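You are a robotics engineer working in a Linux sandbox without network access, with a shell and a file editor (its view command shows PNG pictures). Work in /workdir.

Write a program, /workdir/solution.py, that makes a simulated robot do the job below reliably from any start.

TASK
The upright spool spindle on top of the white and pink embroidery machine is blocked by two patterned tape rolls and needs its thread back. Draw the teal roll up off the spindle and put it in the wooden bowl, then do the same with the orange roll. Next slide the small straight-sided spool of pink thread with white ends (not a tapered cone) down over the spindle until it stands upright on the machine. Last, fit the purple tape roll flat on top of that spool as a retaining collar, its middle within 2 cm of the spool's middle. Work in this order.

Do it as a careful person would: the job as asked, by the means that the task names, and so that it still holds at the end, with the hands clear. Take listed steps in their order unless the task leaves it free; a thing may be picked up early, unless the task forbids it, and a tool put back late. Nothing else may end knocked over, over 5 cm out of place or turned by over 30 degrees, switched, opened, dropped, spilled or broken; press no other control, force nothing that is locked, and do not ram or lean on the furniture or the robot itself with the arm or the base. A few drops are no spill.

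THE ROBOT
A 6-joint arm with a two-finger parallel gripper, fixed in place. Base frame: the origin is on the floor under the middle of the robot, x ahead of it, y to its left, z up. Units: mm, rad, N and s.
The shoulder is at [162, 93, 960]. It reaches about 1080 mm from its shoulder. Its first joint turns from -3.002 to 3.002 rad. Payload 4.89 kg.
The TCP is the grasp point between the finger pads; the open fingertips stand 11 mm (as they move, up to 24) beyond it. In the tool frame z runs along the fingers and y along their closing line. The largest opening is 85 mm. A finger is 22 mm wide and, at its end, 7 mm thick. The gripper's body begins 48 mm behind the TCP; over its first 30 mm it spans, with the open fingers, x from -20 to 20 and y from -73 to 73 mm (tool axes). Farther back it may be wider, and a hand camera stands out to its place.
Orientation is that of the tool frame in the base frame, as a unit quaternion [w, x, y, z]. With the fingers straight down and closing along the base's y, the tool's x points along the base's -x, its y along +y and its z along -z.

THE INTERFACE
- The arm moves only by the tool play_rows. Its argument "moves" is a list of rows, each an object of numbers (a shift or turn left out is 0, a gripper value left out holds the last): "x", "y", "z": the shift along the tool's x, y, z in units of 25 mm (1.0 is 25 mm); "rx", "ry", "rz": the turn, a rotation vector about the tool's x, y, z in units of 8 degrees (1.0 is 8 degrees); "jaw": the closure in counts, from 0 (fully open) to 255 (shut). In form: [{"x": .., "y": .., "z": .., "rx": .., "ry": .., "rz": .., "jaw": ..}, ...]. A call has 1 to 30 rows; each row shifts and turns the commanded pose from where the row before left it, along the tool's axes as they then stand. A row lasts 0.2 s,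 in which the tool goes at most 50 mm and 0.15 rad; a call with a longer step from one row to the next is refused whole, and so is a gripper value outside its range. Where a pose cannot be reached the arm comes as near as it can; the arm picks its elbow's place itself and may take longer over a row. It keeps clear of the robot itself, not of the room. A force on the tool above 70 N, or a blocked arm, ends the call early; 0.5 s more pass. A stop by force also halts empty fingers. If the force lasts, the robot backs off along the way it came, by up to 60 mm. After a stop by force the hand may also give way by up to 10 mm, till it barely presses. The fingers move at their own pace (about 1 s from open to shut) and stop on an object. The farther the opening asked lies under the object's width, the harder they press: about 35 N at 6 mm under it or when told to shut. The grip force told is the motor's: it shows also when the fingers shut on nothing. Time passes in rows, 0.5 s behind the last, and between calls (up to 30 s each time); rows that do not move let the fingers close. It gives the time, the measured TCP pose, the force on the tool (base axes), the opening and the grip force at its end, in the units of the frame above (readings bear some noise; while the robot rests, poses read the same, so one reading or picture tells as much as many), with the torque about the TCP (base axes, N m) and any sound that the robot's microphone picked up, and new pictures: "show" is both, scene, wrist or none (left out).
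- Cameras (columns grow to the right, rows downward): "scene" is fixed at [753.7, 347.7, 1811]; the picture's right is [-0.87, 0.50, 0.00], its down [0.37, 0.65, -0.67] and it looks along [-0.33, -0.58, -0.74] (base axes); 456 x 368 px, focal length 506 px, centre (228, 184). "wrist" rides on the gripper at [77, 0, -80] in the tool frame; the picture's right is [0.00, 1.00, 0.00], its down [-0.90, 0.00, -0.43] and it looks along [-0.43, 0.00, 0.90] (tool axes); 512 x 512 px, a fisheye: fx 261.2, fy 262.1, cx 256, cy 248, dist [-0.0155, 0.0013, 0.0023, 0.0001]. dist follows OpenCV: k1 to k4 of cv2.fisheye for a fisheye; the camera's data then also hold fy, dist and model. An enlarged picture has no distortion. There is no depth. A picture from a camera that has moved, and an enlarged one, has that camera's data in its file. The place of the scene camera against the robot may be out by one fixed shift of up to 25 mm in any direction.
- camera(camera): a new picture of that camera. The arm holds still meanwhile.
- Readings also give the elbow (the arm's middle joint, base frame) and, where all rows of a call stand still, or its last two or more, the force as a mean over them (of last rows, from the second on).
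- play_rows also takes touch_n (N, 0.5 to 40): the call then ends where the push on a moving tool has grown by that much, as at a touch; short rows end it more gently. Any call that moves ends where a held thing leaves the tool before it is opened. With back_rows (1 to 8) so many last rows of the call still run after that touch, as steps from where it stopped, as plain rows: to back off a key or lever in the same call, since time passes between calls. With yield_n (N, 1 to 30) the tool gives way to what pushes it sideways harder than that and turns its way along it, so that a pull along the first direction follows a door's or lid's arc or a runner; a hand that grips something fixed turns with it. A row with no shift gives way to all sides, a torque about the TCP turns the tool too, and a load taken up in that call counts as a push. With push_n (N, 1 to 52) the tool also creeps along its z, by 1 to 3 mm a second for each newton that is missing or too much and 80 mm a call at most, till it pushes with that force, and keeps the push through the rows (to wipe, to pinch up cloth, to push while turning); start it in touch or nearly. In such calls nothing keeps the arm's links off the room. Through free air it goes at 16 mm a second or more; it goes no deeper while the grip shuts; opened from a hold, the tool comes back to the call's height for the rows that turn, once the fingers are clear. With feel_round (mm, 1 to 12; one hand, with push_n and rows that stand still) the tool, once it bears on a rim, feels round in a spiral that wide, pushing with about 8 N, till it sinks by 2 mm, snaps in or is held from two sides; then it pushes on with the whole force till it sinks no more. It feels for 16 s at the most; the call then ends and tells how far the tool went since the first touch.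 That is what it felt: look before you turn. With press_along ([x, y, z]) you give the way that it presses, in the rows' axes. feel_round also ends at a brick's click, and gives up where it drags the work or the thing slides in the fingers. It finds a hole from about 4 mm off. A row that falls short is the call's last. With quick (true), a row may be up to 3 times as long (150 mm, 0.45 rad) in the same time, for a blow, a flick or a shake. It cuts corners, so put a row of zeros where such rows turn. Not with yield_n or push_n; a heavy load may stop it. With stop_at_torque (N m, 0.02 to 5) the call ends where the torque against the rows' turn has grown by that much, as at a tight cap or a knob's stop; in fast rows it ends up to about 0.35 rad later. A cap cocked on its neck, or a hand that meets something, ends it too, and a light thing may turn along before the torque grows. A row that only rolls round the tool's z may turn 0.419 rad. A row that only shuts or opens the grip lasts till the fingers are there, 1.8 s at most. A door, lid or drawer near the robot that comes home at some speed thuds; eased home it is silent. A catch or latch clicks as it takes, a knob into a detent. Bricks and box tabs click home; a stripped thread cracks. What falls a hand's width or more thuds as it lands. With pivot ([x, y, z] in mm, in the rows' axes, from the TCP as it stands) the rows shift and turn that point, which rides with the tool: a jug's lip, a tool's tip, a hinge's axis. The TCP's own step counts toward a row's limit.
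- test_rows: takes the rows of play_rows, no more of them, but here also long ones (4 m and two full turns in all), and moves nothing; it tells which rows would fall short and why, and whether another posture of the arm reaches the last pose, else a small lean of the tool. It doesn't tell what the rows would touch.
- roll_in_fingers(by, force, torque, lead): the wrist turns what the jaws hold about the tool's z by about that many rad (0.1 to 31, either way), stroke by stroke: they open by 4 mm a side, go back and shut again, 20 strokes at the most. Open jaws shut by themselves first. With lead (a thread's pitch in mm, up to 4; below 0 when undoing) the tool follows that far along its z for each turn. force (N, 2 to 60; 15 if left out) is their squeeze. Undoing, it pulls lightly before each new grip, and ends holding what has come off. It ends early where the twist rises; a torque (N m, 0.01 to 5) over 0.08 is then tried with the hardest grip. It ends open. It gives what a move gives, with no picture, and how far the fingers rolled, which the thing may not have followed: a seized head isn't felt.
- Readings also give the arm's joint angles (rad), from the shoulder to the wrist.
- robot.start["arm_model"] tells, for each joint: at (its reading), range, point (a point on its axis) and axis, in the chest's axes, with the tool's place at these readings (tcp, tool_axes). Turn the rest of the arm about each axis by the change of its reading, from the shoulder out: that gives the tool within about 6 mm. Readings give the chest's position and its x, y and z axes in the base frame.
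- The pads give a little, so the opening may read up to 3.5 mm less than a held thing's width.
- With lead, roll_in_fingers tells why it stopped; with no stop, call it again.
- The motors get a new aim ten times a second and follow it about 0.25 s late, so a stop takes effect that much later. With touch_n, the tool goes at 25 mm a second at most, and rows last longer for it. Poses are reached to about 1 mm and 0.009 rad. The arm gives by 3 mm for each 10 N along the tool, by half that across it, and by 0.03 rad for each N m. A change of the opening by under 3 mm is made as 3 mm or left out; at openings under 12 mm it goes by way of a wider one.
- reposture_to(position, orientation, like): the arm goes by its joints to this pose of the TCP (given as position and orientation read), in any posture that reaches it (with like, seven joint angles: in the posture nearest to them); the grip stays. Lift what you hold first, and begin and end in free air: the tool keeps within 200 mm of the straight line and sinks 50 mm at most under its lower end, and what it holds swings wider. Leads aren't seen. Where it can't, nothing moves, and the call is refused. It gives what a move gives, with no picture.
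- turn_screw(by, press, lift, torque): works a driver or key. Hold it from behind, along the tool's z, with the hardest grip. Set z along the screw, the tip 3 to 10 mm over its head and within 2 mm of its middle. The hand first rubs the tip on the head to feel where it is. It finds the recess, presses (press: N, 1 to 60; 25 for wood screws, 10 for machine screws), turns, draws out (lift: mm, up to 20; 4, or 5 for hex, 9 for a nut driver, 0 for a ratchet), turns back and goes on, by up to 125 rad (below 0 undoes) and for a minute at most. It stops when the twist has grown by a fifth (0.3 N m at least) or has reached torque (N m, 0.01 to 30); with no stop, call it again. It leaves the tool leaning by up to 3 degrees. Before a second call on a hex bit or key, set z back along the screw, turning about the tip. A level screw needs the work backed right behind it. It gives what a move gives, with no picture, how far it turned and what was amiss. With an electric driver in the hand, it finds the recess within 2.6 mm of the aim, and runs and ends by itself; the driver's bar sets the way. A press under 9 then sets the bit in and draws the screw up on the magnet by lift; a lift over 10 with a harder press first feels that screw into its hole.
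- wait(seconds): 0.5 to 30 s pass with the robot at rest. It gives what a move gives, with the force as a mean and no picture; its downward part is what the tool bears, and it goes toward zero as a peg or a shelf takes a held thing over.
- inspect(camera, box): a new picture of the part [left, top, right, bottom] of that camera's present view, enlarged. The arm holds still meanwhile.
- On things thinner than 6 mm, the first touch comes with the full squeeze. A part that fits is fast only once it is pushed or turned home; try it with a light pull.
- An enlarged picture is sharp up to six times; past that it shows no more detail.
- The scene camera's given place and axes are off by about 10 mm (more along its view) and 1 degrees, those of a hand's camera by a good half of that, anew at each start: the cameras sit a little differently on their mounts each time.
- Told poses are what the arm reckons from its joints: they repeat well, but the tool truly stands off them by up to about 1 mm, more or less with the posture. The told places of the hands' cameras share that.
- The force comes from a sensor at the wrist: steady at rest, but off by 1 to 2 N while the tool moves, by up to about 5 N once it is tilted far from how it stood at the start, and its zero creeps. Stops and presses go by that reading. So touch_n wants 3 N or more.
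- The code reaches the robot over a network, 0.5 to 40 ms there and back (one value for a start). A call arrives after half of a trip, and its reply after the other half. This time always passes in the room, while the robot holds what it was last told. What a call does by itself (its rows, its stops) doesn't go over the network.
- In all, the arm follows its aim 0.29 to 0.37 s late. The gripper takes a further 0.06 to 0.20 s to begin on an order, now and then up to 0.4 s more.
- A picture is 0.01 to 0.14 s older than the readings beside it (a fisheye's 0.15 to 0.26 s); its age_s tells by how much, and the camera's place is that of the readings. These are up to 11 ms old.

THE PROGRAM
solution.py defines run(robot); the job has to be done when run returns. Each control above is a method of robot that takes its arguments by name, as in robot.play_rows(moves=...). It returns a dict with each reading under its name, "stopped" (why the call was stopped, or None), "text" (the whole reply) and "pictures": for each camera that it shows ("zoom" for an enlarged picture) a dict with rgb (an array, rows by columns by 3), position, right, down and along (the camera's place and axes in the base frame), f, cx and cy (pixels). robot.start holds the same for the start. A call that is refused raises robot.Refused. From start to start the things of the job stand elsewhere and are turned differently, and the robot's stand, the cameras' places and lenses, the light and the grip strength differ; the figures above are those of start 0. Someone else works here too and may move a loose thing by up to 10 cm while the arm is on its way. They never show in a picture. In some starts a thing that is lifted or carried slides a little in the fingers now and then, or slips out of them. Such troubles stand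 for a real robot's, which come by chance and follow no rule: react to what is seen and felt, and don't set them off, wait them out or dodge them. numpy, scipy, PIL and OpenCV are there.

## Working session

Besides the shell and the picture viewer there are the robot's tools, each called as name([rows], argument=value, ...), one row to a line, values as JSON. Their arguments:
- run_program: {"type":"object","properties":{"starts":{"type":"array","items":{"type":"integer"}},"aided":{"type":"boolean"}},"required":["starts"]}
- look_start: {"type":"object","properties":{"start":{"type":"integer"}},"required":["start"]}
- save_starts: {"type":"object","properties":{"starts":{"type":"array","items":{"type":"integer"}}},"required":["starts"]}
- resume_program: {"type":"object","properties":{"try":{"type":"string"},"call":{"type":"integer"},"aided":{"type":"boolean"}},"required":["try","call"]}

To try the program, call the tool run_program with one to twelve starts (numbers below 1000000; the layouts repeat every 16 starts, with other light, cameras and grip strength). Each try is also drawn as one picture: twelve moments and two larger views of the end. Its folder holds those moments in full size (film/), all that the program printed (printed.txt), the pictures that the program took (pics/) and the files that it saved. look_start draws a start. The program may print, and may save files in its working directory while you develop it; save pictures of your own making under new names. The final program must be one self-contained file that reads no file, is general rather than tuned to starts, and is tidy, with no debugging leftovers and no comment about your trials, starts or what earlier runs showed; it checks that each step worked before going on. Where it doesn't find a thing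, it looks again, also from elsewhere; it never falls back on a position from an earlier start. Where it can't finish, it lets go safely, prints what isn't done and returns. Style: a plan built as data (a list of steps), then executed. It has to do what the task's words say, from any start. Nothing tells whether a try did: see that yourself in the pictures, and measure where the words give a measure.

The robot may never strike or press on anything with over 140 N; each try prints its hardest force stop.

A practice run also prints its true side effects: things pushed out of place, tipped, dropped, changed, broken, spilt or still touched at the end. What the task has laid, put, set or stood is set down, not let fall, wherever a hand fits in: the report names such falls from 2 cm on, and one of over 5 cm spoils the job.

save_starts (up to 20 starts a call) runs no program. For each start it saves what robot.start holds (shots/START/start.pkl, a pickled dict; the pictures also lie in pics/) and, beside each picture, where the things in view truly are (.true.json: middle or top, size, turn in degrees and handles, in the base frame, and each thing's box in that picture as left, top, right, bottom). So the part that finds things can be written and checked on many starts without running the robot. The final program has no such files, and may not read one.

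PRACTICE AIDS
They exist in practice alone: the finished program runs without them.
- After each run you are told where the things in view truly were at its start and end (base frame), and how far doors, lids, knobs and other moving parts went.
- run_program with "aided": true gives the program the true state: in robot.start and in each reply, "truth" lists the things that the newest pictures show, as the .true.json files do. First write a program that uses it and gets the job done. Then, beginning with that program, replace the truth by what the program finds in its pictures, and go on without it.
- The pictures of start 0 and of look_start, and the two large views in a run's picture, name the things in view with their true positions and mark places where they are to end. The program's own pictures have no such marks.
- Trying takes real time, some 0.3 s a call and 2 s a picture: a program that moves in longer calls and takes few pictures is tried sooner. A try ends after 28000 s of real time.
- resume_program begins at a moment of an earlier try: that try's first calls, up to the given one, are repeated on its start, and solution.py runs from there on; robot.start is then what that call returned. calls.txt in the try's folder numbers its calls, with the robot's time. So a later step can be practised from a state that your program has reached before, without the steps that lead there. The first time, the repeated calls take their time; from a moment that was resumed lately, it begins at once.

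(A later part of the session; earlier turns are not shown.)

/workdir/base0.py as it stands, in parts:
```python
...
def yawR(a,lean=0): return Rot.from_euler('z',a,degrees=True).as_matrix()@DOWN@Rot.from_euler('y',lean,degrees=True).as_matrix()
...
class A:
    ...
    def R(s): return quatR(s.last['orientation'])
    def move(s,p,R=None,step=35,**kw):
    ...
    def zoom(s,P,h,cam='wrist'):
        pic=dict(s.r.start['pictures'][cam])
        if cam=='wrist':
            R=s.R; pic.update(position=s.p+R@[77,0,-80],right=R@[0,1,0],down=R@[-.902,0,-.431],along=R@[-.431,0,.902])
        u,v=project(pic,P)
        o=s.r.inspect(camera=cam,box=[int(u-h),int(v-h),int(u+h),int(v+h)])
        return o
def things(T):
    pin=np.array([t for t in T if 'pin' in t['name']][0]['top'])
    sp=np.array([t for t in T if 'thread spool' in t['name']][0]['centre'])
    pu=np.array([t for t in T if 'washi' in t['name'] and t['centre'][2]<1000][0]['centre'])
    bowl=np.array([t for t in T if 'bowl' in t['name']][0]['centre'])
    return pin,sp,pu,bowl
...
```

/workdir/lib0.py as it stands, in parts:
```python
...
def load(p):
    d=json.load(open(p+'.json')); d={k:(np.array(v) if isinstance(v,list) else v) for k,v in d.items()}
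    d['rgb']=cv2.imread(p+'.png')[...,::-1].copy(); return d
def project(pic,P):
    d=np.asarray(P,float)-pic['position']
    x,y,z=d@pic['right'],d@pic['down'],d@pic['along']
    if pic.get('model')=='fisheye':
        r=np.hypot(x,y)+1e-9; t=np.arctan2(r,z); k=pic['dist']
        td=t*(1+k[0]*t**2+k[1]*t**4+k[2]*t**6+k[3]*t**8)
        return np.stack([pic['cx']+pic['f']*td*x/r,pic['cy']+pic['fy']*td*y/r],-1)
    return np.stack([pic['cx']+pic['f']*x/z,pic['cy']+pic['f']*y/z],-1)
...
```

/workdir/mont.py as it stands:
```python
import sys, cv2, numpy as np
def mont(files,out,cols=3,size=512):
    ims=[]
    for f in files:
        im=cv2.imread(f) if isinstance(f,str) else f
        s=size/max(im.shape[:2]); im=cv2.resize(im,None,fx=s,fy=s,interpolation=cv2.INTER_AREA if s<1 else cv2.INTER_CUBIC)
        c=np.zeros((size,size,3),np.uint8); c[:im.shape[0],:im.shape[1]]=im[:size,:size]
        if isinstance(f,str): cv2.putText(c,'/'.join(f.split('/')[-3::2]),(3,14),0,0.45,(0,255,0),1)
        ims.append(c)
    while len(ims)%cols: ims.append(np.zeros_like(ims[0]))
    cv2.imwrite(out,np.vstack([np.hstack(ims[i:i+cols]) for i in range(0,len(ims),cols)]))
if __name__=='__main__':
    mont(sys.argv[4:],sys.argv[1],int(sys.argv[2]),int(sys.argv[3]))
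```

View /tmp/m.png

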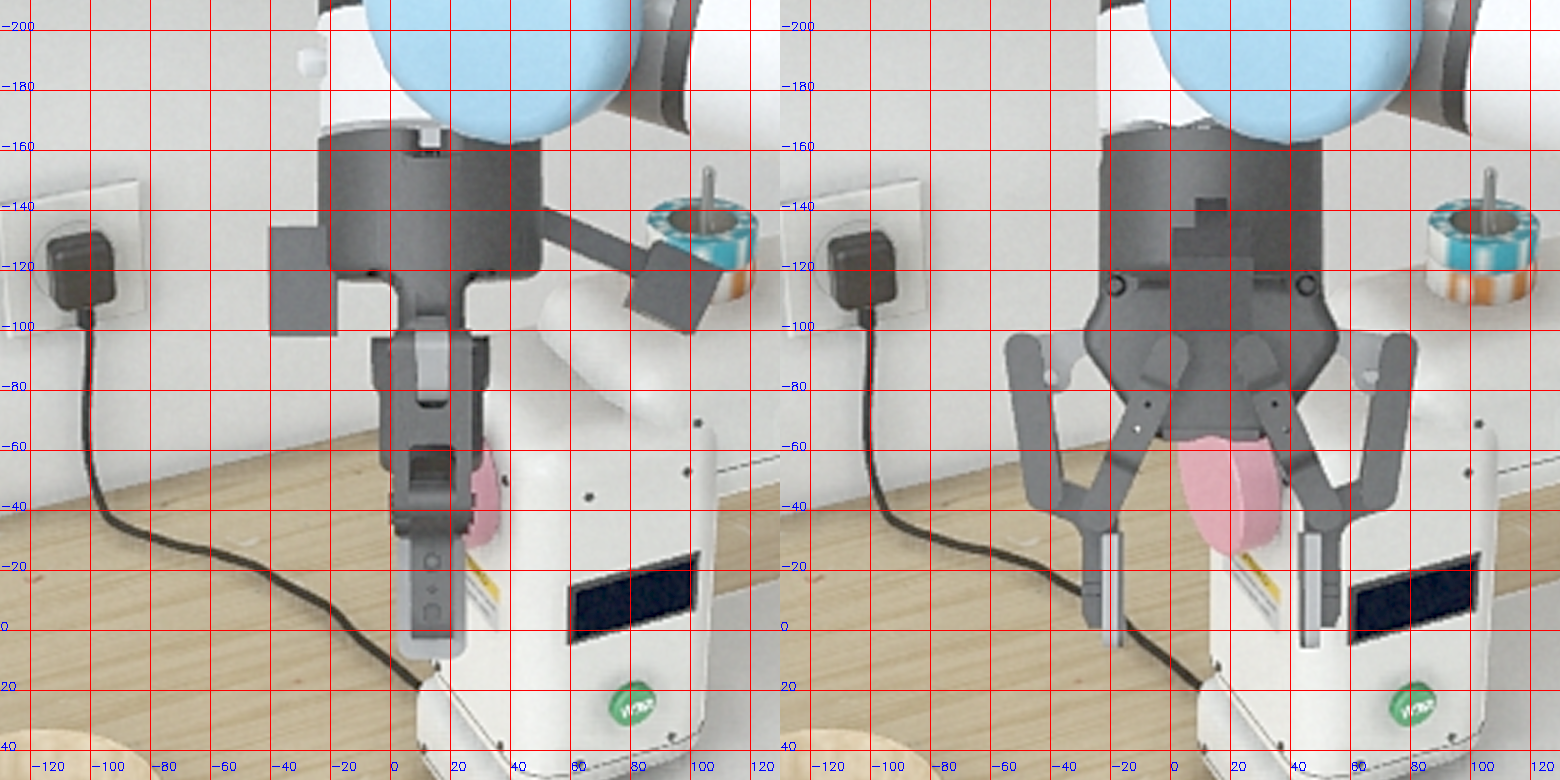

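View /tmp/m2.png

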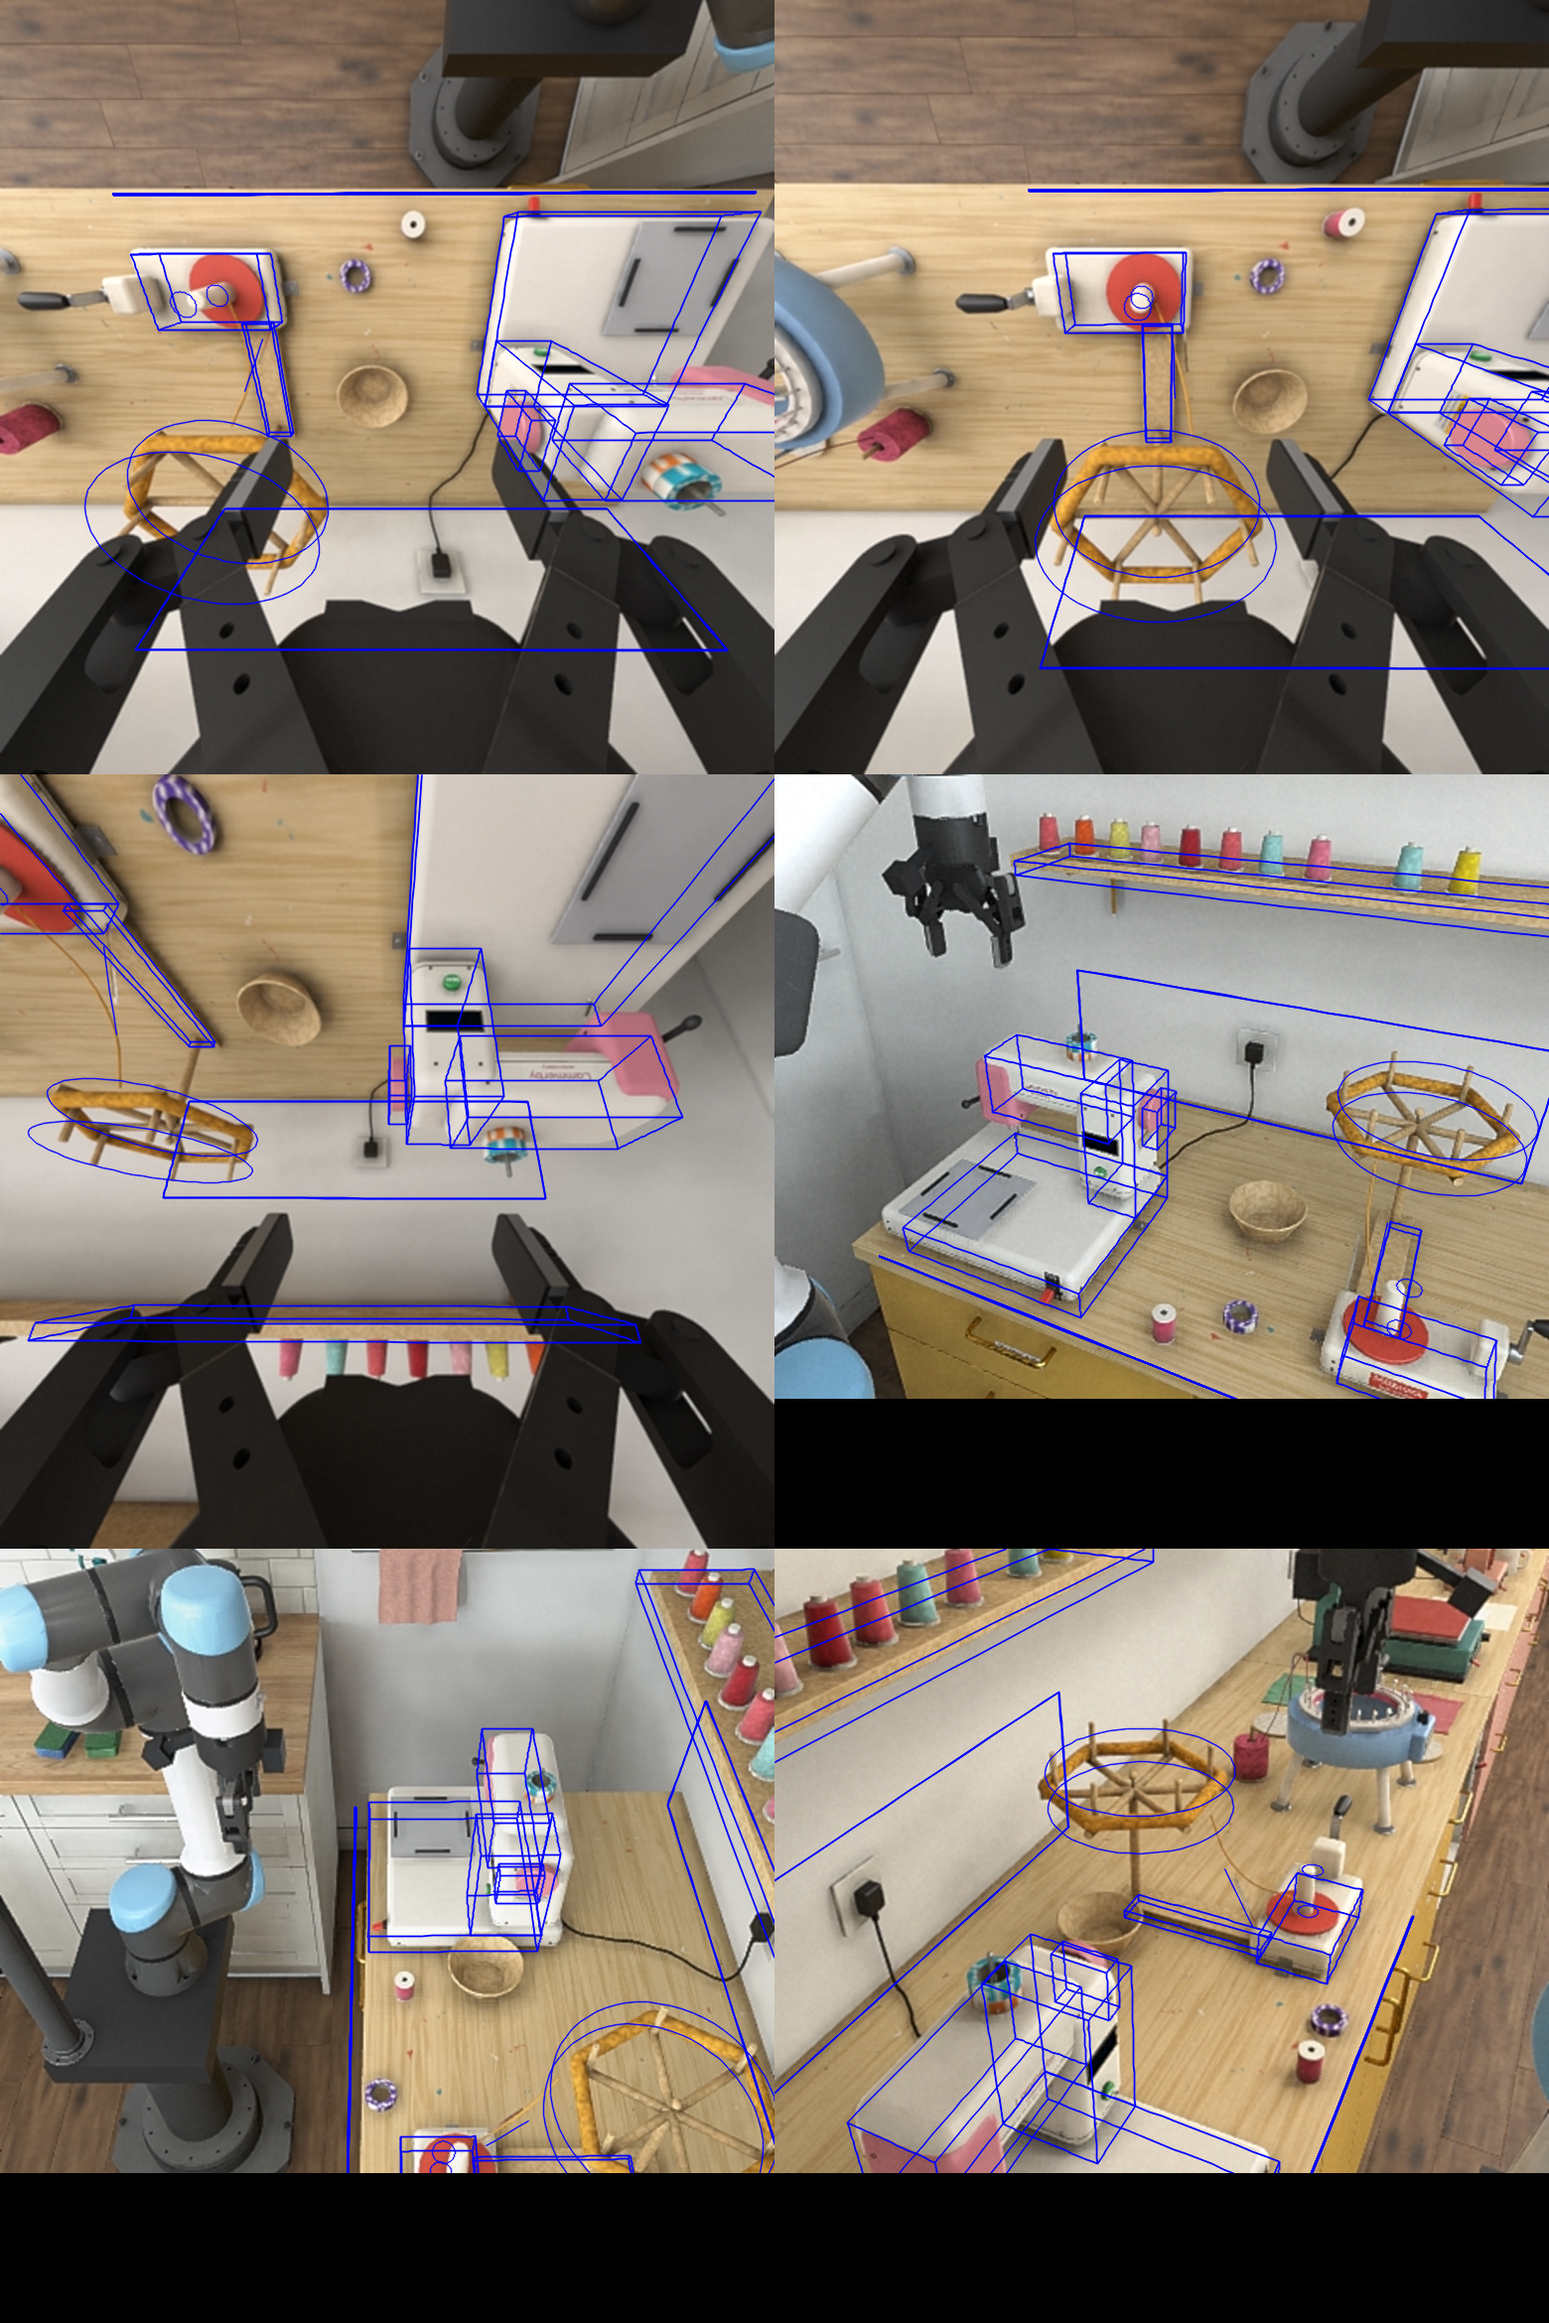

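```bash
cd /workdir; cp base0.py solution.py; sed -i "s/^        print('move'.*/        pass/" solution.py; cat >> solution.py <<'E'
def run(robot):
    a=A(robot)
    T=robot.start['truth']
    pin,sp,pu,bowl=things(T)
    a.move(a.p,yawR(0,-30),show='wrist')
    a.move([400,-100,1380],yawR(0,-30),show='wrist')
    top=pin+[0,-2,30]
    for off,yaw,lean in [((-20,0,110),0,0),((0,0,55),0,0),((0,0,55),80,0),((0,0,55),-80,0),((0,0,110),-80,0),((0,0,110),80,0),((-60,0,60),0,-30),((20,0,60),0,20)]:
        a.move(top+off,yawR(yaw,lean))
        cam=a.p+a.R@[77,0,-80]
        a.zoom(top-[0,0,5],261*42/np.linalg.norm(cam-top))
    a.move(top+[0,0,55],yawR(0))
    log=[]
    for rows in [[{}],[{}],[{'x':0.02}],[{'x':0.02}],[{'x':-0.04}],[{'y':0.01}],[{'y':-0.01}],[{'z':-0.4}],[{'z':0.4}],[{'z':-0.4}],[{'z':0.4}],[{'z':-0.4}],[{'z':0.4}],[{'z':-0.4}],[{'z':0.4}]]:
        o=robot.play_rows(moves=[r or {'x':0} for r in rows]); a.last=o; log.append((rows,np.round(a.p-top,1).tolist(),o['orientation']))
    pickle.dump(log,open('log.pkl','wb'))
    a.move(pin+[-120,-260,90]); robot.inspect(camera='wrist',box=[116,60,396,340])
    a.move(pin+[-20,-260,60],yawR(0,-10)); robot.inspect(camera='wrist',box=[116,60,396,340])
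E
```

```text
(no output)
```

run_program(starts=[13,3,28], aided=true)

```text
start 13: the program ran to its end; ended at 43 s after 38 calls; force stops 0; side effects: none; picture: runs/005_start13/film.png
truly, at the start (base frame, mm): washi tape middle [730.0, -10.0, 1177.0], turned 90.0 degrees; bead bowl middle [657.0, -320.0, 906.0], turned -168.0 degrees; washi tape middle [730.0, -10.0, 1162.0], turned 90.0 degrees; embroidery thread spool middle [550.0, -267.0, 903.0], turned -8.0 degrees; embroidery machine spool pin top [730.0, -8.0, 1155.0], turned -90.0 degrees; washi tape middle [518.0, -344.0, 887.0], turned 155.0 degrees
truly, at the end (base frame, mm): washi tape middle [730.0, -10.0, 1177.0], turned 90.0 degrees; bead bowl middle [657.0, -320.0, 906.0], turned -168.0 degrees; washi tape middle [730.0, -10.0, 1162.0], turned 90.0 degrees; embroidery thread spool middle [550.0, -267.0, 903.0], turned -8.0 degrees; embroidery machine spool pin top [730.0, -8.0, 1155.0], turned -90.0 degrees; washi tape middle [518.0, -344.0, 887.0], turned 155.0 degrees; embroidery machine handwheel middle [720.0, -140.0, 1090.0], turned to 0.0 degrees (shut 0.0, open 360.0); embroidery machine sew button middle [656.0, -78.0, 990.0], slid to -0.0 (shut 0.0, open 4.0); yarn skein middle [850.0, -528.0, 1105.0], turned -90.0 degrees; yarn winder swift middle [850.0, -528.0, 1096.0], turned to -0.0 degrees (shut 0.0, open 360.0); yarn winder spindle middle [580.0, -548.0, 950.0], turned to 0.0 degrees (shut 0.0, open 360.0); embroidery machine plug middle [1088.0, -198.0, 1040.0], turned -90.0 degrees; embroidery machine cord middle [971.0, -150.0, 904.0]; embroidery machine power switch middle [465.0, -93.0, 903.0], turned to -25.0 degrees (shut -25.0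, open 25.0)
truly, parts that move: embroidery machine handwheel turns from 0 (shut) to 360 (open) degrees: 0 at the start, 0 to 0 on the way, 0 at the end; embroidery machine foot lever turns from 0 (shut) to 50 (open) degrees: 0 at the start, 0 to 0 on the way, 0 at the end; embroidery machine sew button slides from 0 (shut) to 4 (open) mm: -0 at the start, -0 to -0 on the way, -0 at the end; embroidery machine hoop carriage slides from -2 (shut) to 170 (open) mm: 0 at the start, 0 to 0 on the way, 0 at the end; yarn winder swift turns from 0 (shut) to 360 (open) degrees: -0 at the start, -0 to -0 on the way, -0 at the end; yarn winder spindle turns from 0 (shut) to 360 (open) degrees: 0 at the start, 0 to 0 on the way, 0 at the end; embroidery machine power switch turns from -25 (shut) to 25 (open) degrees: -25 at the start, -25 to -25 on the way, -25 at the end

start 3: the program ran to its end; ended at 41 s after 38 calls; force stops 0; side effects: none; picture: runs/005_start3/film.png
truly, at the start (base frame, mm): washi tape middle [630.0, 90.0, 1177.0], turned 90.0 degrees; bead bowl middle [755.0, -317.0, 906.0], turned -94.0 degrees; washi tape middle [630.0, 90.0, 1162.0], turned 90.0 degrees; embroidery thread spool middle [387.0, -192.0, 903.0], turned 73.0 degrees; embroidery machine spool pin top [630.0, 92.0, 1155.0], turned -90.0 degrees; washi tape middle [389.0, -291.0, 887.0], turned -22.0 degrees; embroidery machine handwheel middle [620.0, -40.0, 1090.0], turned to 0.0 degrees (shut 0.0, open 360.0)
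truly, at the end (base frame, mm): washi tape middle [630.0, 90.0, 1177.0], turned 90.0 degrees; bead bowl middle [755.0, -317.0, 906.0], turned -94.0 degrees; washi tape middle [630.0, 90.0, 1162.0], turned 90.0 degrees; embroidery thread spool middle [387.0, -192.0, 903.0], turned 73.0 degrees; embroidery machine spool pin top [630.0, 92.0, 1155.0], turned -90.0 degrees; washi tape middle [389.0, -291.0, 887.0], turned -22.0 degrees; embroidery machine handwheel middle [620.0, -40.0, 1090.0], turned to 0.0 degrees (shut 0.0, open 360.0); embroidery machine sew button middle [556.0, 22.0, 990.0], slid to -0.0 (shut 0.0, open 4.0); yarn skein middle [750.0, -428.0, 1105.0], turned -90.0 degrees; yarn winder swift middle [750.0, -428.0, 1096.0], turned to -0.0 degrees (shut 0.0, open 360.0); thread spool middle [844.0, -210.0, 1453.0], turned -87.0 degrees; thread spool middle [848.0, -136.0, 1453.0], turned -89.0 degrees; thread spool middle [850.0, -69.0, 1453.0], turned -90.0 degrees; thread spool middle [844.0, -2.0, 1453.0], turned -85.0 degrees; thread spool middle [848.0, -340.0, 1453.0], turned -94.0 degrees; thread spool middle [843.0, 68.0, 1453.0], turned -93.0 degrees
truly, parts that move: embroidery machine handwheel turns from 0 (shut) to 360 (open) degrees: 0 at the start, 0 to 0 on the way, 0 at the end; embroidery machine sew button slides from 0 (shut) to 4 (open) mm: -0 at the start, -0 to -0 on the way, -0 at the end; embroidery machine foot lever turns from 0 (shut) to 50 (open) degrees: 0 at the start, 0 to 0 on the way, 0 at the end; embroidery machine presser foot slides from 0 (shut) to 18 (open) mm: -0 at the start, -0 to -0 on the way, -0 at the end; embroidery machine hoop carriage slides from -2 (shut) to 170 (open) mm: 0 at the start, 0 to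 0 on the way, 0 at the end; embroidery machine power switch turns from -25 (shut) to 25 (open) degrees: -25 at the start, -25 to -25 on the way, -25 at the end; yarn winder swift turns from 0 (shut) to 360 (open) degrees: -0 at the start, -0 to -0 on the way, -0 at the end; yarn winder spindle turns from 0 (shut) to 360 (open) degrees: 0 at the start, 0 to 0 on the way, 0 at the end

start 28: the program ran to its end; ended at 47 s after 38 calls; force stops 0; side effects: none; picture: runs/005_start28/film.png
truly, at the start (base frame, mm): washi tape middle [680.0, -10.0, 1177.0], turned 90.0 degrees; bead bowl middle [872.0, -334.0, 906.0], turned 150.0 degrees; washi tape middle [680.0, -10.0, 1162.0], turned 90.0 degrees; embroidery thread spool middle [506.0, -194.0, 903.0], turned 124.0 degrees; embroidery machine spool pin top [680.0, -8.0, 1155.0], turned -90.0 degrees; washi tape middle [471.0, -349.0, 887.0], turned -119.0 degrees; embroidery machine foot lever middle [625.0, 170.0, 1057.0], turned to 0.0 degrees (shut 0.0, open 50.0)
truly, at the end (base frame, mm): washi tape middle [680.0, -10.0, 1177.0], turned 90.0 degrees; bead bowl middle [872.0, -334.0, 906.0], turned 150.0 degrees; washi tape middle [680.0, -10.0, 1162.0], turned 90.0 degrees; embroidery thread spool middle [506.0, -194.0, 903.0], turned 124.0 degrees; embroidery machine spool pin top [680.0, -8.0, 1155.0], turned -90.0 degrees; washi tape middle [471.0, -349.0, 887.0], turned -119.0 degrees; embroidery machine handwheel middle [670.0, -140.0, 1090.0], turned to 0.0 degrees (shut 0.0, open 360.0); embroidery machine sew button middle [606.0, -78.0, 990.0], slid to -0.0 (shut 0.0, open 4.0); yarn skein middle [800.0, -528.0, 1105.0], turned -90.0 degrees; yarn winder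 swift middle [800.0, -528.0, 1096.0], turned to -0.0 degrees (shut 0.0, open 360.0); thread spool middle [894.0, -310.0, 1453.0], turned -87.0 degrees; thread spool middle [898.0, -236.0, 1453.0], turned -89.0 degrees; thread spool middle [900.0, -169.0, 1453.0], turned -90.0 degrees; thread spool middle [894.0, -102.0, 1453.0], turned -85.0 degrees; thread spool middle [898.0, -440.0, 1453.0], turned -94.0 degrees; thread spool middle [893.0, -32.0, 1453.0], turned -93.0 degrees
truly, parts that move: embroidery machine foot lever turns from 0 (shut) to 50 (open) degrees: 0 at the start, 0 to 0 on the way, 0 at the end; embroidery machine handwheel turns from 0 (shut) to 360 (open) degrees: 0 at the start, 0 to 0 on the way, 0 at the end; embroidery machine sew button slides from 0 (shut) to 4 (open) mm: -0 at the start, -0 to -0 on the way, -0 at the end; embroidery machine hoop carriage slides from -2 (shut) to 170 (open) mm: 0 at the start, 0 to 0 on the way, 0 at the end; yarn winder swift turns from 0 (shut) to 360 (open) degrees: -0 at the start, -0 to -0 on the way, -0 at the end; yarn winder spindle turns from 0 (shut) to 360 (open) degrees: 0 at the start, 0 to 0 on the way, 0 at the end; embroidery machine power switch turns from -25 (shut) to 25 (open) degrees: -25 at the start, -25 to -25 on the way, -25 at the end
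```

```bash
cd /workdir; ls runs; d=$(ls -d runs/* | tail -1); ls $d; python3 -c "
import pickle,glob
for f in glob.glob('$d/**/log.pkl',recursive=True):
  for l in pickle.load(open(f,'rb')): print(l)
"; python3 mont.py /tmp/m.png 4 400 $d/pics/00[1-9]_wrist.png $d/pics/*zoom.png
```

```text
002_start0
003_start1
004_start9
005_start13
005_start28
005_start3
calls.txt
film
film.png
log.pkl
pics
printed.txt
solution.py
([{}], [0.1, -0.2, 54.9], [-0.004, -0.001, 1.0, -0.001])
([{}], [0.2, -0.2, 54.9], [-0.004, -0.001, 1.0, -0.001])
([{'x': 0.02}], [0.2, -0.2, 54.9], [-0.004, -0.001, 1.0, -0.001])
([{'x': 0.02}], [-0.9, -0.6, 54.6], [-0.004, -0.001, 1.0, 0.0])
([{'x': -0.04}], [0.1, -0.3, 54.6], [-0.004, -0.001, 1.0, -0.001])
([{'y': 0.01}], [0.1, -0.3, 54.7], [-0.004, -0.001, 1.0, 0.0])
([{'y': -0.01}], [0.1, -0.3, 54.7], [-0.004, -0.001, 1.0, 0.0])
([{'z': -0.4}], [0.5, -0.1, 64.6], [-0.004, -0.001, 1.0, -0.001])
([{'z': 0.4}], [0.3, -0.1, 54.8], [-0.004, -0.001, 1.0, 0.0])
([{'z': -0.4}], [0.5, -0.2, 64.8], [-0.004, -0.001, 1.0, -0.001])
([{'z': 0.4}], [0.3, -0.1, 55.0], [-0.004, -0.001, 1.0, 0.0])
([{'z': -0.4}], [0.3, -0.2, 64.4], [-0.004, -0.001, 1.0, -0.001])
([{'z': 0.4}], [0.4, -0.1, 55.1], [-0.004, -0.001, 1.0, 0.0])
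([{'z': -0.4}], [0.3, -0.1, 64.5], [-0.004, -0.001, 1.0, -0.001])
([{'z': 0.4}], [0.1, 0.1, 55.1], [-0.004, -0.001, 1.0, 0.0])
```

View /tmp/m.png

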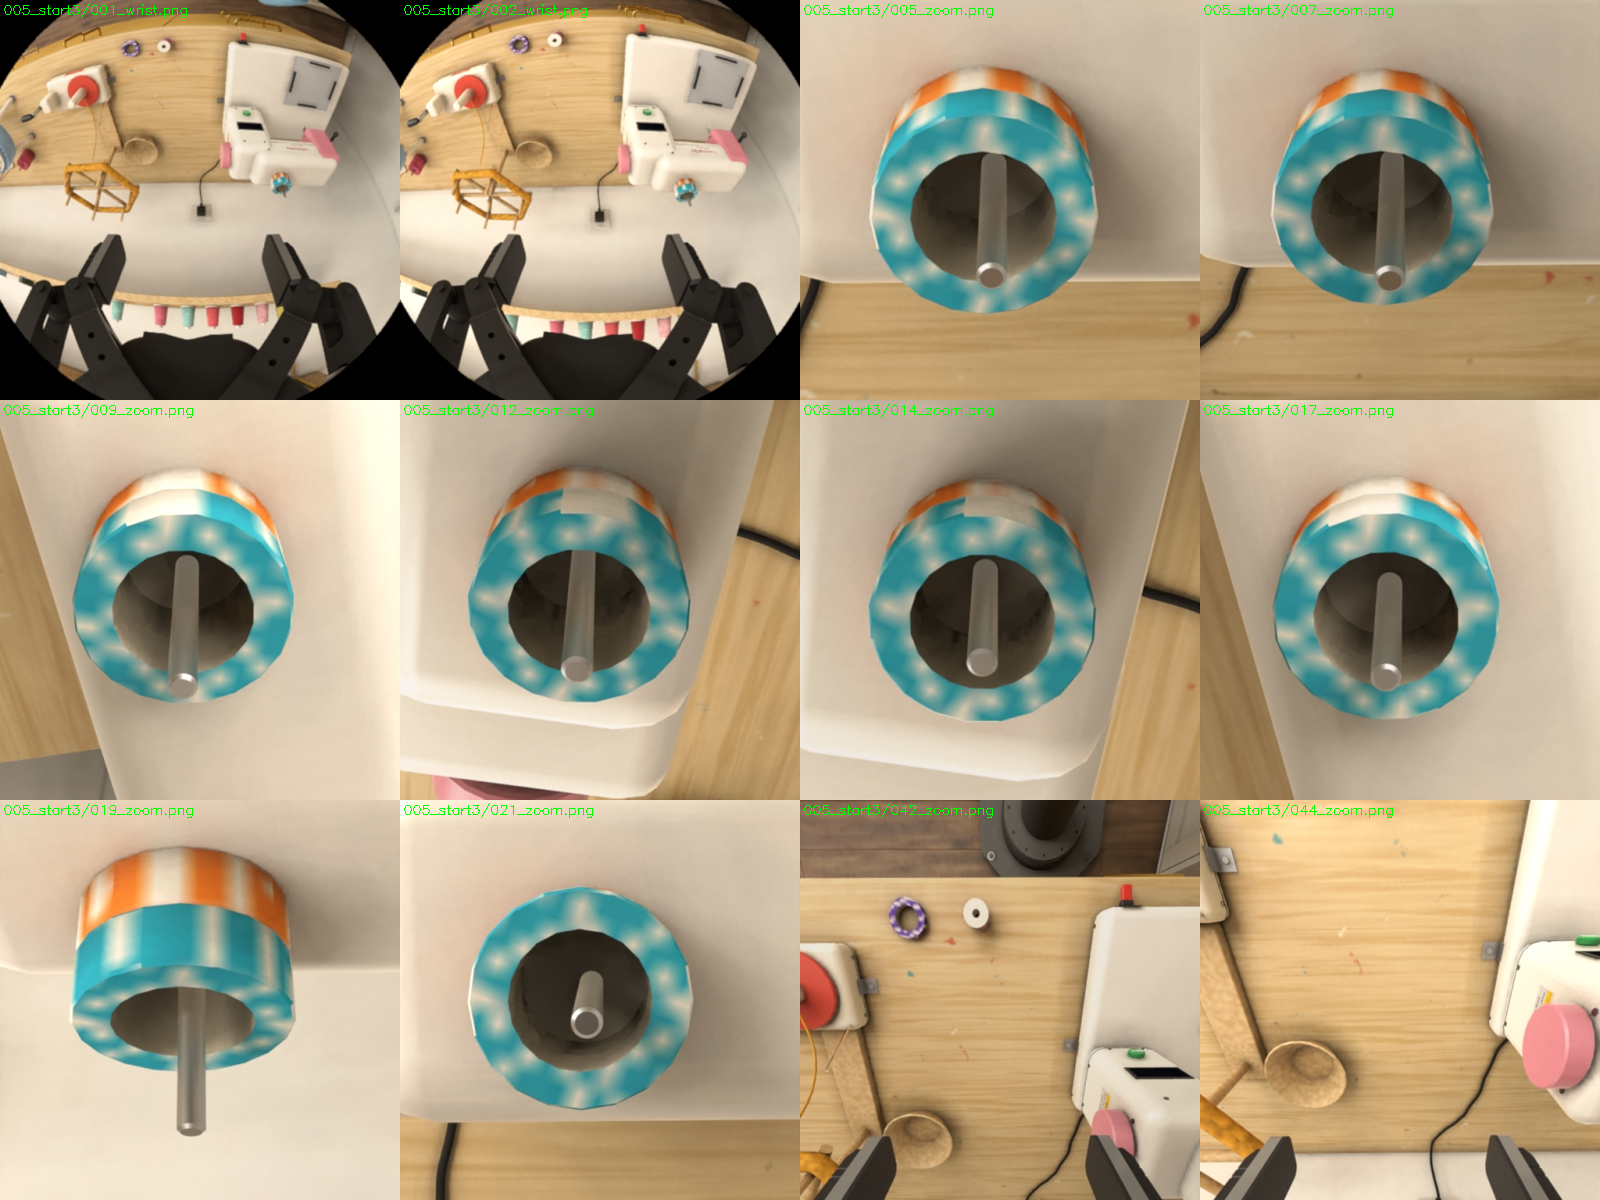

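```bash
mkdir -p /workdir/src; cd /workdir; cat > src/a_head.py <<'E'
"""Clears an embroidery machine's spool spindle, threads it and fits a collar.

Everything is measured with the hand's camera, whose mounting is calibrated
first. Lengths are in mm and, unless said otherwise, in the robot's base frame.
"""
import heapq
import itertools
from collections import namedtuple

import cv2
import numpy as np
from scipy.optimize import least_squares
from scipy.spatial.transform import Rotation

UP = np.array([0.0, 0.0, 1.0])

# A round thing is seen by its rims: (radius, depth below its top, side). Side 1
# shows only where it faces the camera, -1 only where it faces away, 0 all round.
ROLL_RIMS = [(15.4, 0, 0), (24.0, 0, -1), (24.0, 15, 1)]
SPOOL_RIMS = [(4.8, 0, 0), (16.0, 0, -1), (16.0, 1.5, 1), (16.0, 46, 1)]
BOWL_RIMS = [(62.7, 0, 0)]

# Colours: hue from, hue to (degrees), least saturation, least value.
Colour = namedtuple("Colour", "hue_from hue_to saturation value")
Thing = namedtuple("Thing", "name rims radius height colour")

TEAL = Thing("teal roll", ROLL_RIMS, 25.0, 15.0, Colour(160, 205, 0.35, 0.15))
ORANGE = Thing("orange roll", ROLL_RIMS, 25.0, 15.0, Colour(8, 30, 0.7, 0.25))
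PURPLE = Thing("purple roll", ROLL_RIMS, 25.0, 15.0, Colour(235, 305, 0.25, 0.12))
SPOOL = Thing("pink spool", SPOOL_RIMS, 16.5, 46.0, Colour(315, 358, 0.4, 0.2))
BOWL = Thing("wooden bowl", BOWL_RIMS, 65.0, 52.0, Colour(15, 60, 0.2, 0.15))
WINDER_RED = Colour(350, 15, 0.6, 0.35)

SPINDLE_RADIUS = 2.7
SPINDLE_HEIGHT = 60.0
MACHINE_HEIGHT = 275.0


class Trouble(Exception):
    """A step did not work out; it may be tried again."""


def unit(vectors):
    return vectors / (np.linalg.norm(vectors, axis=-1, keepdims=True) + 1e-12)


def turn(rotation_vector):
    return Rotation.from_rotvec(rotation_vector).as_matrix()


def angle_between(a, b):
    return np.degrees(np.arccos(np.clip(unit(a) @ unit(b), -1, 1)))


def grid(*ranges):
    """All combinations of the given values, one in each row."""
    return np.stack(np.meshgrid(*ranges, indexing="ij"), -1).reshape(-1, len(ranges)).astype(float)


def span(half, step):
    count = int(round(half / step))
    return np.arange(-count, count + 1) * float(step)
E
cat > src/b_vision.py <<'E'


# --------------------------------------------------------------------- vision

Fit = namedtuple("Fit", "top axis quality")


class View:
    """A picture of the hand's camera, with the error of its mounting taken out."""

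    def __init__(self, picture, mounting):
        self.rgb = np.ascontiguousarray(picture["rgb"], np.uint8)
        self.focal = np.array([picture["f"], picture.get("fy", picture["f"])], float)
        self.middle = np.array([picture["cx"], picture["cy"]], float)
        self.fisheye = picture["dist"] if picture.get("model") == "fisheye" else None
        self.told_eye = np.array(picture["position"], float)
        self.told_axes = np.stack([picture["right"], picture["down"], picture["along"]], 1)
        self.eye, self.axes = self.mounted(mounting)
        self.lab = cv2.cvtColor(self.rgb.astype(np.float32) / 255, cv2.COLOR_RGB2Lab)

    def mounted(self, mounting):
        """The camera's place and axes, given its shift and turn on the mount."""
        return self.told_eye + self.told_axes @ mounting[:3], self.told_axes @ turn(mounting[3:])

    def stretch(self, angle):
        return 1 + sum(k * angle ** (2 * i + 2) for i, k in enumerate(self.fisheye))

    def project(self, points):
        local = (points - self.eye) @ self.axes
        if self.fisheye is None:
            flat = local[..., :2] / np.maximum(local[..., 2:], 1e-3)
        else:
            angle = np.arctan2(np.linalg.norm(local[..., :2], axis=-1, keepdims=True), local[..., 2:])
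            flat = unit(local[..., :2]) * angle * self.stretch(angle)
        return self.middle + self.focal * flat

    def ray(self, pixel):
        flat = (np.asarray(pixel) - self.middle) / self.focal
        if self.fisheye is None:
            return self.axes @ unit(np.append(flat, 1.0))
        angle = np.linalg.norm(flat)
        for _ in range(5):
            angle = np.linalg.norm(flat) / self.stretch(angle)
        return self.axes @ np.append(unit(flat) * np.sin(angle), np.cos(angle))

    def at_height(self, pixel, height):
        ray = self.ray(pixel)
        return self.eye + ray * (height - self.eye[2]) / min(ray[2], -1e-3)

    def pixels_per_mm(self, point):
        return self.focal[0] / np.linalg.norm(point - self.eye)

    def mask(self, colour):
        smooth = cv2.GaussianBlur(self.rgb.astype(np.float32) / 255, (0, 0), 0.7)
        hue, saturation, value = cv2.split(cv2.cvtColor(smooth, cv2.COLOR_RGB2HSV))
        in_range = (hue - colour.hue_from) % 360 <= (colour.hue_to - colour.hue_from) % 360
        return (in_range & (saturation > colour.saturation) & (value > colour.value)).astype(np.uint8)

    def blobs(self, colour, least_area=20):
        """(middle, area) of the patches of a colour in pixels, the largest first."""
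        mask = cv2.morphologyEx(self.mask(colour), cv2.MORPH_CLOSE, np.ones((7, 7), np.uint8))
        outlines, _ = cv2.findContours(mask, cv2.RETR_EXTERNAL, cv2.CHAIN_APPROX_SIMPLE)
        moments = [cv2.moments(cv2.convexHull(outline)) for outline in outlines]
        found = [(np.array([m["m10"], m["m01"]]) / m["m00"], m["m00"]) for m in moments if m["m00"] >= least_area]
        return sorted(found, key=lambda blob: -blob[1])

    def edges(self, blur):
        """The colour structure tensor (xx, xy, yy), scaled to the height of a step."""
        smooth = cv2.GaussianBlur(self.lab, (0, 0), blur) * (2.5 * blur)
        dy, dx = np.gradient(smooth, axis=(0, 1))
        tensor = np.stack([(dx * dx).sum(-1), (dx * dy).sum(-1), (dy * dy).sum(-1)], -1)
        tensor[[0, -1]] = tensor[:, [0, -1]] = 0
        return tensor.astype(np.float32)


def sample(image, pixels):
    """The image's values at any array of pixel places; zero outside of it."""
    flat = pixels.reshape(-1, 2).astype(np.float32)
    table = np.pad(flat, ((0, -len(flat) % 512), (0, 0))).reshape(-1, 512, 2)
    values = cv2.remap(image, table, None, cv2.INTER_LINEAR)
    return values.reshape(-1, *image.shape[2:])[:len(flat)].reshape(pixels.shape[:-1] + image.shape[2:])


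def edge_strength(tensor, pixels, normals):
    """How much more the colour changes across the given outline than along it."""
    xx, xy, yy = np.moveaxis(sample(tensor, pixels), -1, 0)
    nx, ny = normals[..., 0], normals[..., 1]
    across = np.maximum(xx * nx * nx + 2 * xy * nx * ny + yy * ny * ny, 0)
    return np.sqrt(across) - np.sqrt(np.maximum(xx + yy - across, 0))


def edge_score(strength):
    return strength / (np.abs(strength) + 6.0)


def rim_outlines(view, rims, tops, axes, count):
    """Pixels, normals and visibility of the rims, for each of the given poses."""
    first = unit(np.cross(axes, [0.6, 0.5, 0.1]))[:, None]
    second = np.cross(axes[:, None], first)
    around = np.linspace(0, 2 * np.pi, count, endpoint=False)[:, None]
    outward = np.cos(around) * first + np.sin(around) * second
    pixels, normals, shown = [], [], []
    for radius, depth, side in rims:
        points = (tops - depth * axes)[:, None] + radius * outward
        outline = view.project(points)
        tangent = unit(np.roll(outline, -1, 1) - np.roll(outline, 1, 1))
        pixels.append(outline)
        normals.append(tangent[..., ::-1] * [1, -1])
        shown.append(side * ((view.eye - points) * outward).sum(-1) >= 0)
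    return [np.concatenate(part, 1) for part in (pixels, normals, shown)]


def rate_poses(view, rims, tops, axes, step):
    """How well edges follow the rims in each pose; the poses lie a step apart."""
    tensor = view.edges(max(1.0, 0.5 * step * view.pixels_per_mm(tops.mean(0))))
    scores = []
    for start in range(0, len(tops), 3000):
        part = slice(start, start + 3000)
        pixels, normals, shown = rim_outlines(view, rims, tops[part], axes[part], 32)
        scores.append((edge_score(edge_strength(tensor, pixels, normals)) * shown).sum(1) / shown.sum(1))
    return np.concatenate(scores)


def nearest_edges(tensor, pixels, normals, reach):
    """The offset along each normal to the strongest edge in reach, and its strength."""
    offsets = span(reach, 0.25)
    strength = edge_strength(tensor, pixels[:, None] + offsets[:, None] * normals[:, None], normals[:, None])
    best = (strength * (1 - 0.5 * (offsets / reach) ** 2)).argmax(1)
    inside = (best > 0) & (best < len(offsets) - 1)
    return offsets[best], np.maximum(strength[np.arange(len(best)), best], 0) * inside


def refine_pose(view, rims, top, axis, step, shifts, tilts):
    """Pulls the rims onto the edges, by shifts along and tilts about the given directions."""
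    tensor = view.edges(1.2)
    shifts, tilts = np.reshape(shifts, (-1, 3)), np.reshape(tilts, (-1, 3))
    reach = max(2.5, step * view.pixels_per_mm(top))

    def changed(change):
        return top + change[:len(shifts)] @ shifts, turn(0.03 * change[len(shifts):] @ tilts) @ axis

    def outline(pose):
        return [part[0] for part in rim_outlines(view, rims, pose[0][None], pose[1][None], 96)]

    for width in np.geomspace(reach, 2.5, 5):
        pixels, normals, shown = outline((top, axis))
        offsets, strength = nearest_edges(tensor, pixels, normals, width)
        weight = edge_score(strength) * shown

        def misfit(change):
            moved = ((outline(changed(change))[0] - pixels) * normals).sum(-1)
            return np.append(weight * (moved - offsets), 0.05 * change)

        start = np.zeros(len(shifts) + len(tilts))
        top, axis = changed(least_squares(misfit, start, loss="cauchy", f_scale=width / 4, max_nfev=12).x)
    pixels, normals, shown = outline((top, axis))
    offsets, strength = nearest_edges(tensor, pixels, normals, 5.0)
    on_edge = (np.abs(offsets) <= 2.0) & (strength > 3.0)
    return Fit(top, axis, on_edge[shown].mean())


def fit_thing(view, thing, tops, axes, step, shifts=np.eye(3), tilts=(), tries=3):
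    """The pose that suits the picture best, searched from the given poses."""
    axes = np.broadcast_to(axes, tops.shape)
    scores = rate_poses(view, thing.rims, tops, axes, step)
    fits = []
    for _ in range(tries):
        best = scores.argmax()
        fits.append(refine_pose(view, thing.rims, tops[best], axes[best], step, shifts, tilts))
        scores[np.linalg.norm(tops - tops[best], axis=1) < 2.5 * step] = -1
    return max(fits, key=lambda fit: fit.quality)


def around_sight(view, point, half, depth, step):
    """Places round a point: level with it, and nearer or farther along the sight line."""
    sight = unit(point - view.eye)
    offsets = grid(span(half, step), span(half, step), span(depth, 6 * step))
    return point + offsets * [1, 1, 0] + offsets[:, 2:] * sight


def colour_share(view, thing, fit):
    """The share of the thing's coloured surface that does show its colour."""
    radius, depth, side = (15.0, 23, 1) if thing is SPOOL else (0.8 * thing.radius, 0, 0)
    pixels, _, shown = rim_outlines(view, [(radius, depth, side)], fit.top[None], fit.axis[None], 48)
    return sample(view.mask(thing.colour).astype(np.float32), pixels)[shown].mean()


def calibrate(sightings):
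    """The camera's mounting error and a point's place, from (view, seen place) pairs."""
    in_camera = [(place - view.eye) @ view.axes for view, place in sightings]

    def misfit(unknown):
        mounting, point, depth_scale = unknown[:6], unknown[6:9], unknown[9]
        errors = [mounting[:3] / 30, mounting[3:] / 0.06, [depth_scale / 0.03]]
        for (view, _), seen in zip(sightings, in_camera):
            eye, axes = view.mounted(mounting)
            error = (point - eye) @ axes - seen * (1 + depth_scale)
            errors.append(error - 0.7 * unit(seen) * (error @ unit(seen)))
        return np.concatenate(errors)

    start = np.concatenate([np.zeros(6), np.median([place for _, place in sightings], 0), [0]])
    result = least_squares(misfit, start, loss="soft_l1", f_scale=0.5, x_scale="jac")
    return result.x[:6], result.x[6:9], np.abs(result.fun[7:]).max()
E
cat src/a_head.py src/b_vision.py > vis.py
cat > t.py <<'E'
from lib0 import load
from vis import *
import glob,time
np.set_printoptions(precision=2,suppress=True,linewidth=200)
for run,pin in [('005_start13',(730,-10)),('005_start3',(630,90)),('005_start28',(680,-10))]:
    fs=sorted(glob.glob(f'runs/{run}/pics/*zoom.png'))[:8]
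    top=np.array([*pin,1185.]); S=[]
    for f in fs:
        v=View(load(f[:-4]),np.zeros(6)); t=time.time()
        fit=fit_thing(v,TEAL,around_sight(v,top,12,12,1.0),UP,1.0,tilts=[[1,0,0],[0,1,0]])
        print(fit.top-top,round(angle_between(fit.axis,UP),1),round(fit.quality,2),round(colour_share(v,TEAL,fit),2),round(time.time()-t,2))
        S.append((v,fit.top))
    for idx in [range(8),(0,1,2,3,7),(0,2,3,6,7),(0,1,2,3),(0,1,2,3,6)]:
        m,p,e=calibrate([S[i] for i in idx]); print(idx,m[:3],np.degrees(m[3:]),p-top,round(e,2))
E
python3 t.py
```

```text
[-0.9   2.79  1.6 ] 0.7 0.95 0.55 0.24
[-1.57  0.97 -0.37] 0.7 0.96 0.55 0.24
[-0.88  0.35 -0.33] 0.7 0.97 0.53 0.22
[-1.43  2.03 -0.49] 0.2 0.92 0.59 0.23
[-1.03  1.6   1.82] 0.1 0.96 0.57 0.22
[-0.77  1.02  1.74] 0.6 0.96 0.55 0.23
[-0.33  0.86 -0.79] 1.1 0.93 0.54 0.23
[-2.3   1.04 -0.3 ] 0.4 0.97 0.57 0.23
range(0, 8) [ 1.89  4.26 -2.81] [ 1.19 -0.54  0.27] [-0.9   1.34  0.47] 1.29
(0, 1, 2, 3, 7) [ 4.62  6.09 -3.87] [ 1.41 -1.62 -0.18] [-0.94  1.27  3.44] 0.35
(0, 2, 3, 6, 7) [ 3.54  5.09 -1.26] [ 1.52 -1.27 -1.14] [-1.06  1.24  0.12] 0.68
(0, 1, 2, 3) [4.5  3.6  1.61] [ 1.45 -1.58 -0.12] [-0.93  1.3  -2.6 ] 0.31
(0, 1, 2, 3, 6) [ 3.54  4.19 -0.05] [ 1.39 -1.27 -1.21] [-0.92  1.24 -0.78] 0.66
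[-1.14 -3.9   2.37] 0.3 0.96 0.53 0.22
[-0.91 -4.05  2.55] 0.1 0.96 0.53 0.24
[ 3.25 -0.8   2.05] 0.4 0.96 0.52 0.24
[-5.74  0.1   3.19] 0.3 0.95 0.54 0.24
[-5.07 -0.18  3.63] 0.4 0.97 0.54 0.22
[ 2.57 -0.91  3.97] 0.3 0.96 0.54 0.22
[-1.13 -3.82  0.72] 0.4 0.93 0.53 0.21
[-1.66 -4.24  3.76] 1.5 0.96 0.54 0.23
range(0, 8) [5.7  0.09 0.28] [ 0.18 -0.47 -0.07] [-1.18  0.19  1.04] 0.71
(0, 1, 2, 3, 7) [ 5.16  0.74 -0.02] [ 0.08 -0.27  0.04] [-1.05  0.24  3.18] 0.35
(0, 2, 3, 6, 7) [5.74 0.34 1.71] [ 0.19 -0.45  0.37] [-1.21  0.21  0.78] 0.56
(0, 1, 2, 3) [5.09 0.53 0.08] [ 0.08 -0.24 -0.  ] [-1.06  0.26  2.73] 0.36
(0, 1, 2, 3, 6) [ 5.31 -1.31  3.17] [-0.02 -0.31  0.32] [-1.01  0.27 -0.99] 0.57
[-2.55 -7.58 11.27] 0.5 0.95 0.52 0.24
[-2.81 -8.03  9.94] 0.5 0.94 0.52 0.24
[ 8.47 -3.74 10.38] 0.3 0.95 0.51 0.23
[-9.49  2.94 10.46] 0.8 0.92 0.51 0.24
[-10.01   3.26  12.08] 0.9 0.95 0.53 0.25
[ 8.57 -3.94 11.64] 0.4 0.95 0.54 0.24
[-8.7  -8.9   4.92] 0.4 0.93 0.53 0.23
[-0.59 -7.96 10.51] 1.3 0.96 0.54 0.24
range(0, 8) [ 8.53 -1.75 11.1 ] [ 0.25  0.28 -0.16] [ 0.02  1.23 -2.1 ] 1.58
(0, 1, 2, 3, 7) [9.78 2.27 6.72] [ 0.89 -0.25 -0.05] [0.14 1.18 3.71] 0.16
(0, 2, 3, 6, 7) [ 9.15 -0.76 12.14] [ 0.67 -0.07 -1.02] [-0.03  1.05 -2.54] 1.48
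(0, 1, 2, 3) [9.8  4.51 2.23] [ 0.88 -0.27 -0.09] [0.14 1.19 8.95] 0.14
(0, 1, 2, 3, 6) [ 8.93 -2.86 16.73] [ 0.82  0.02 -0.85] [ 0.18  1.13 -7.61] 0.91
```

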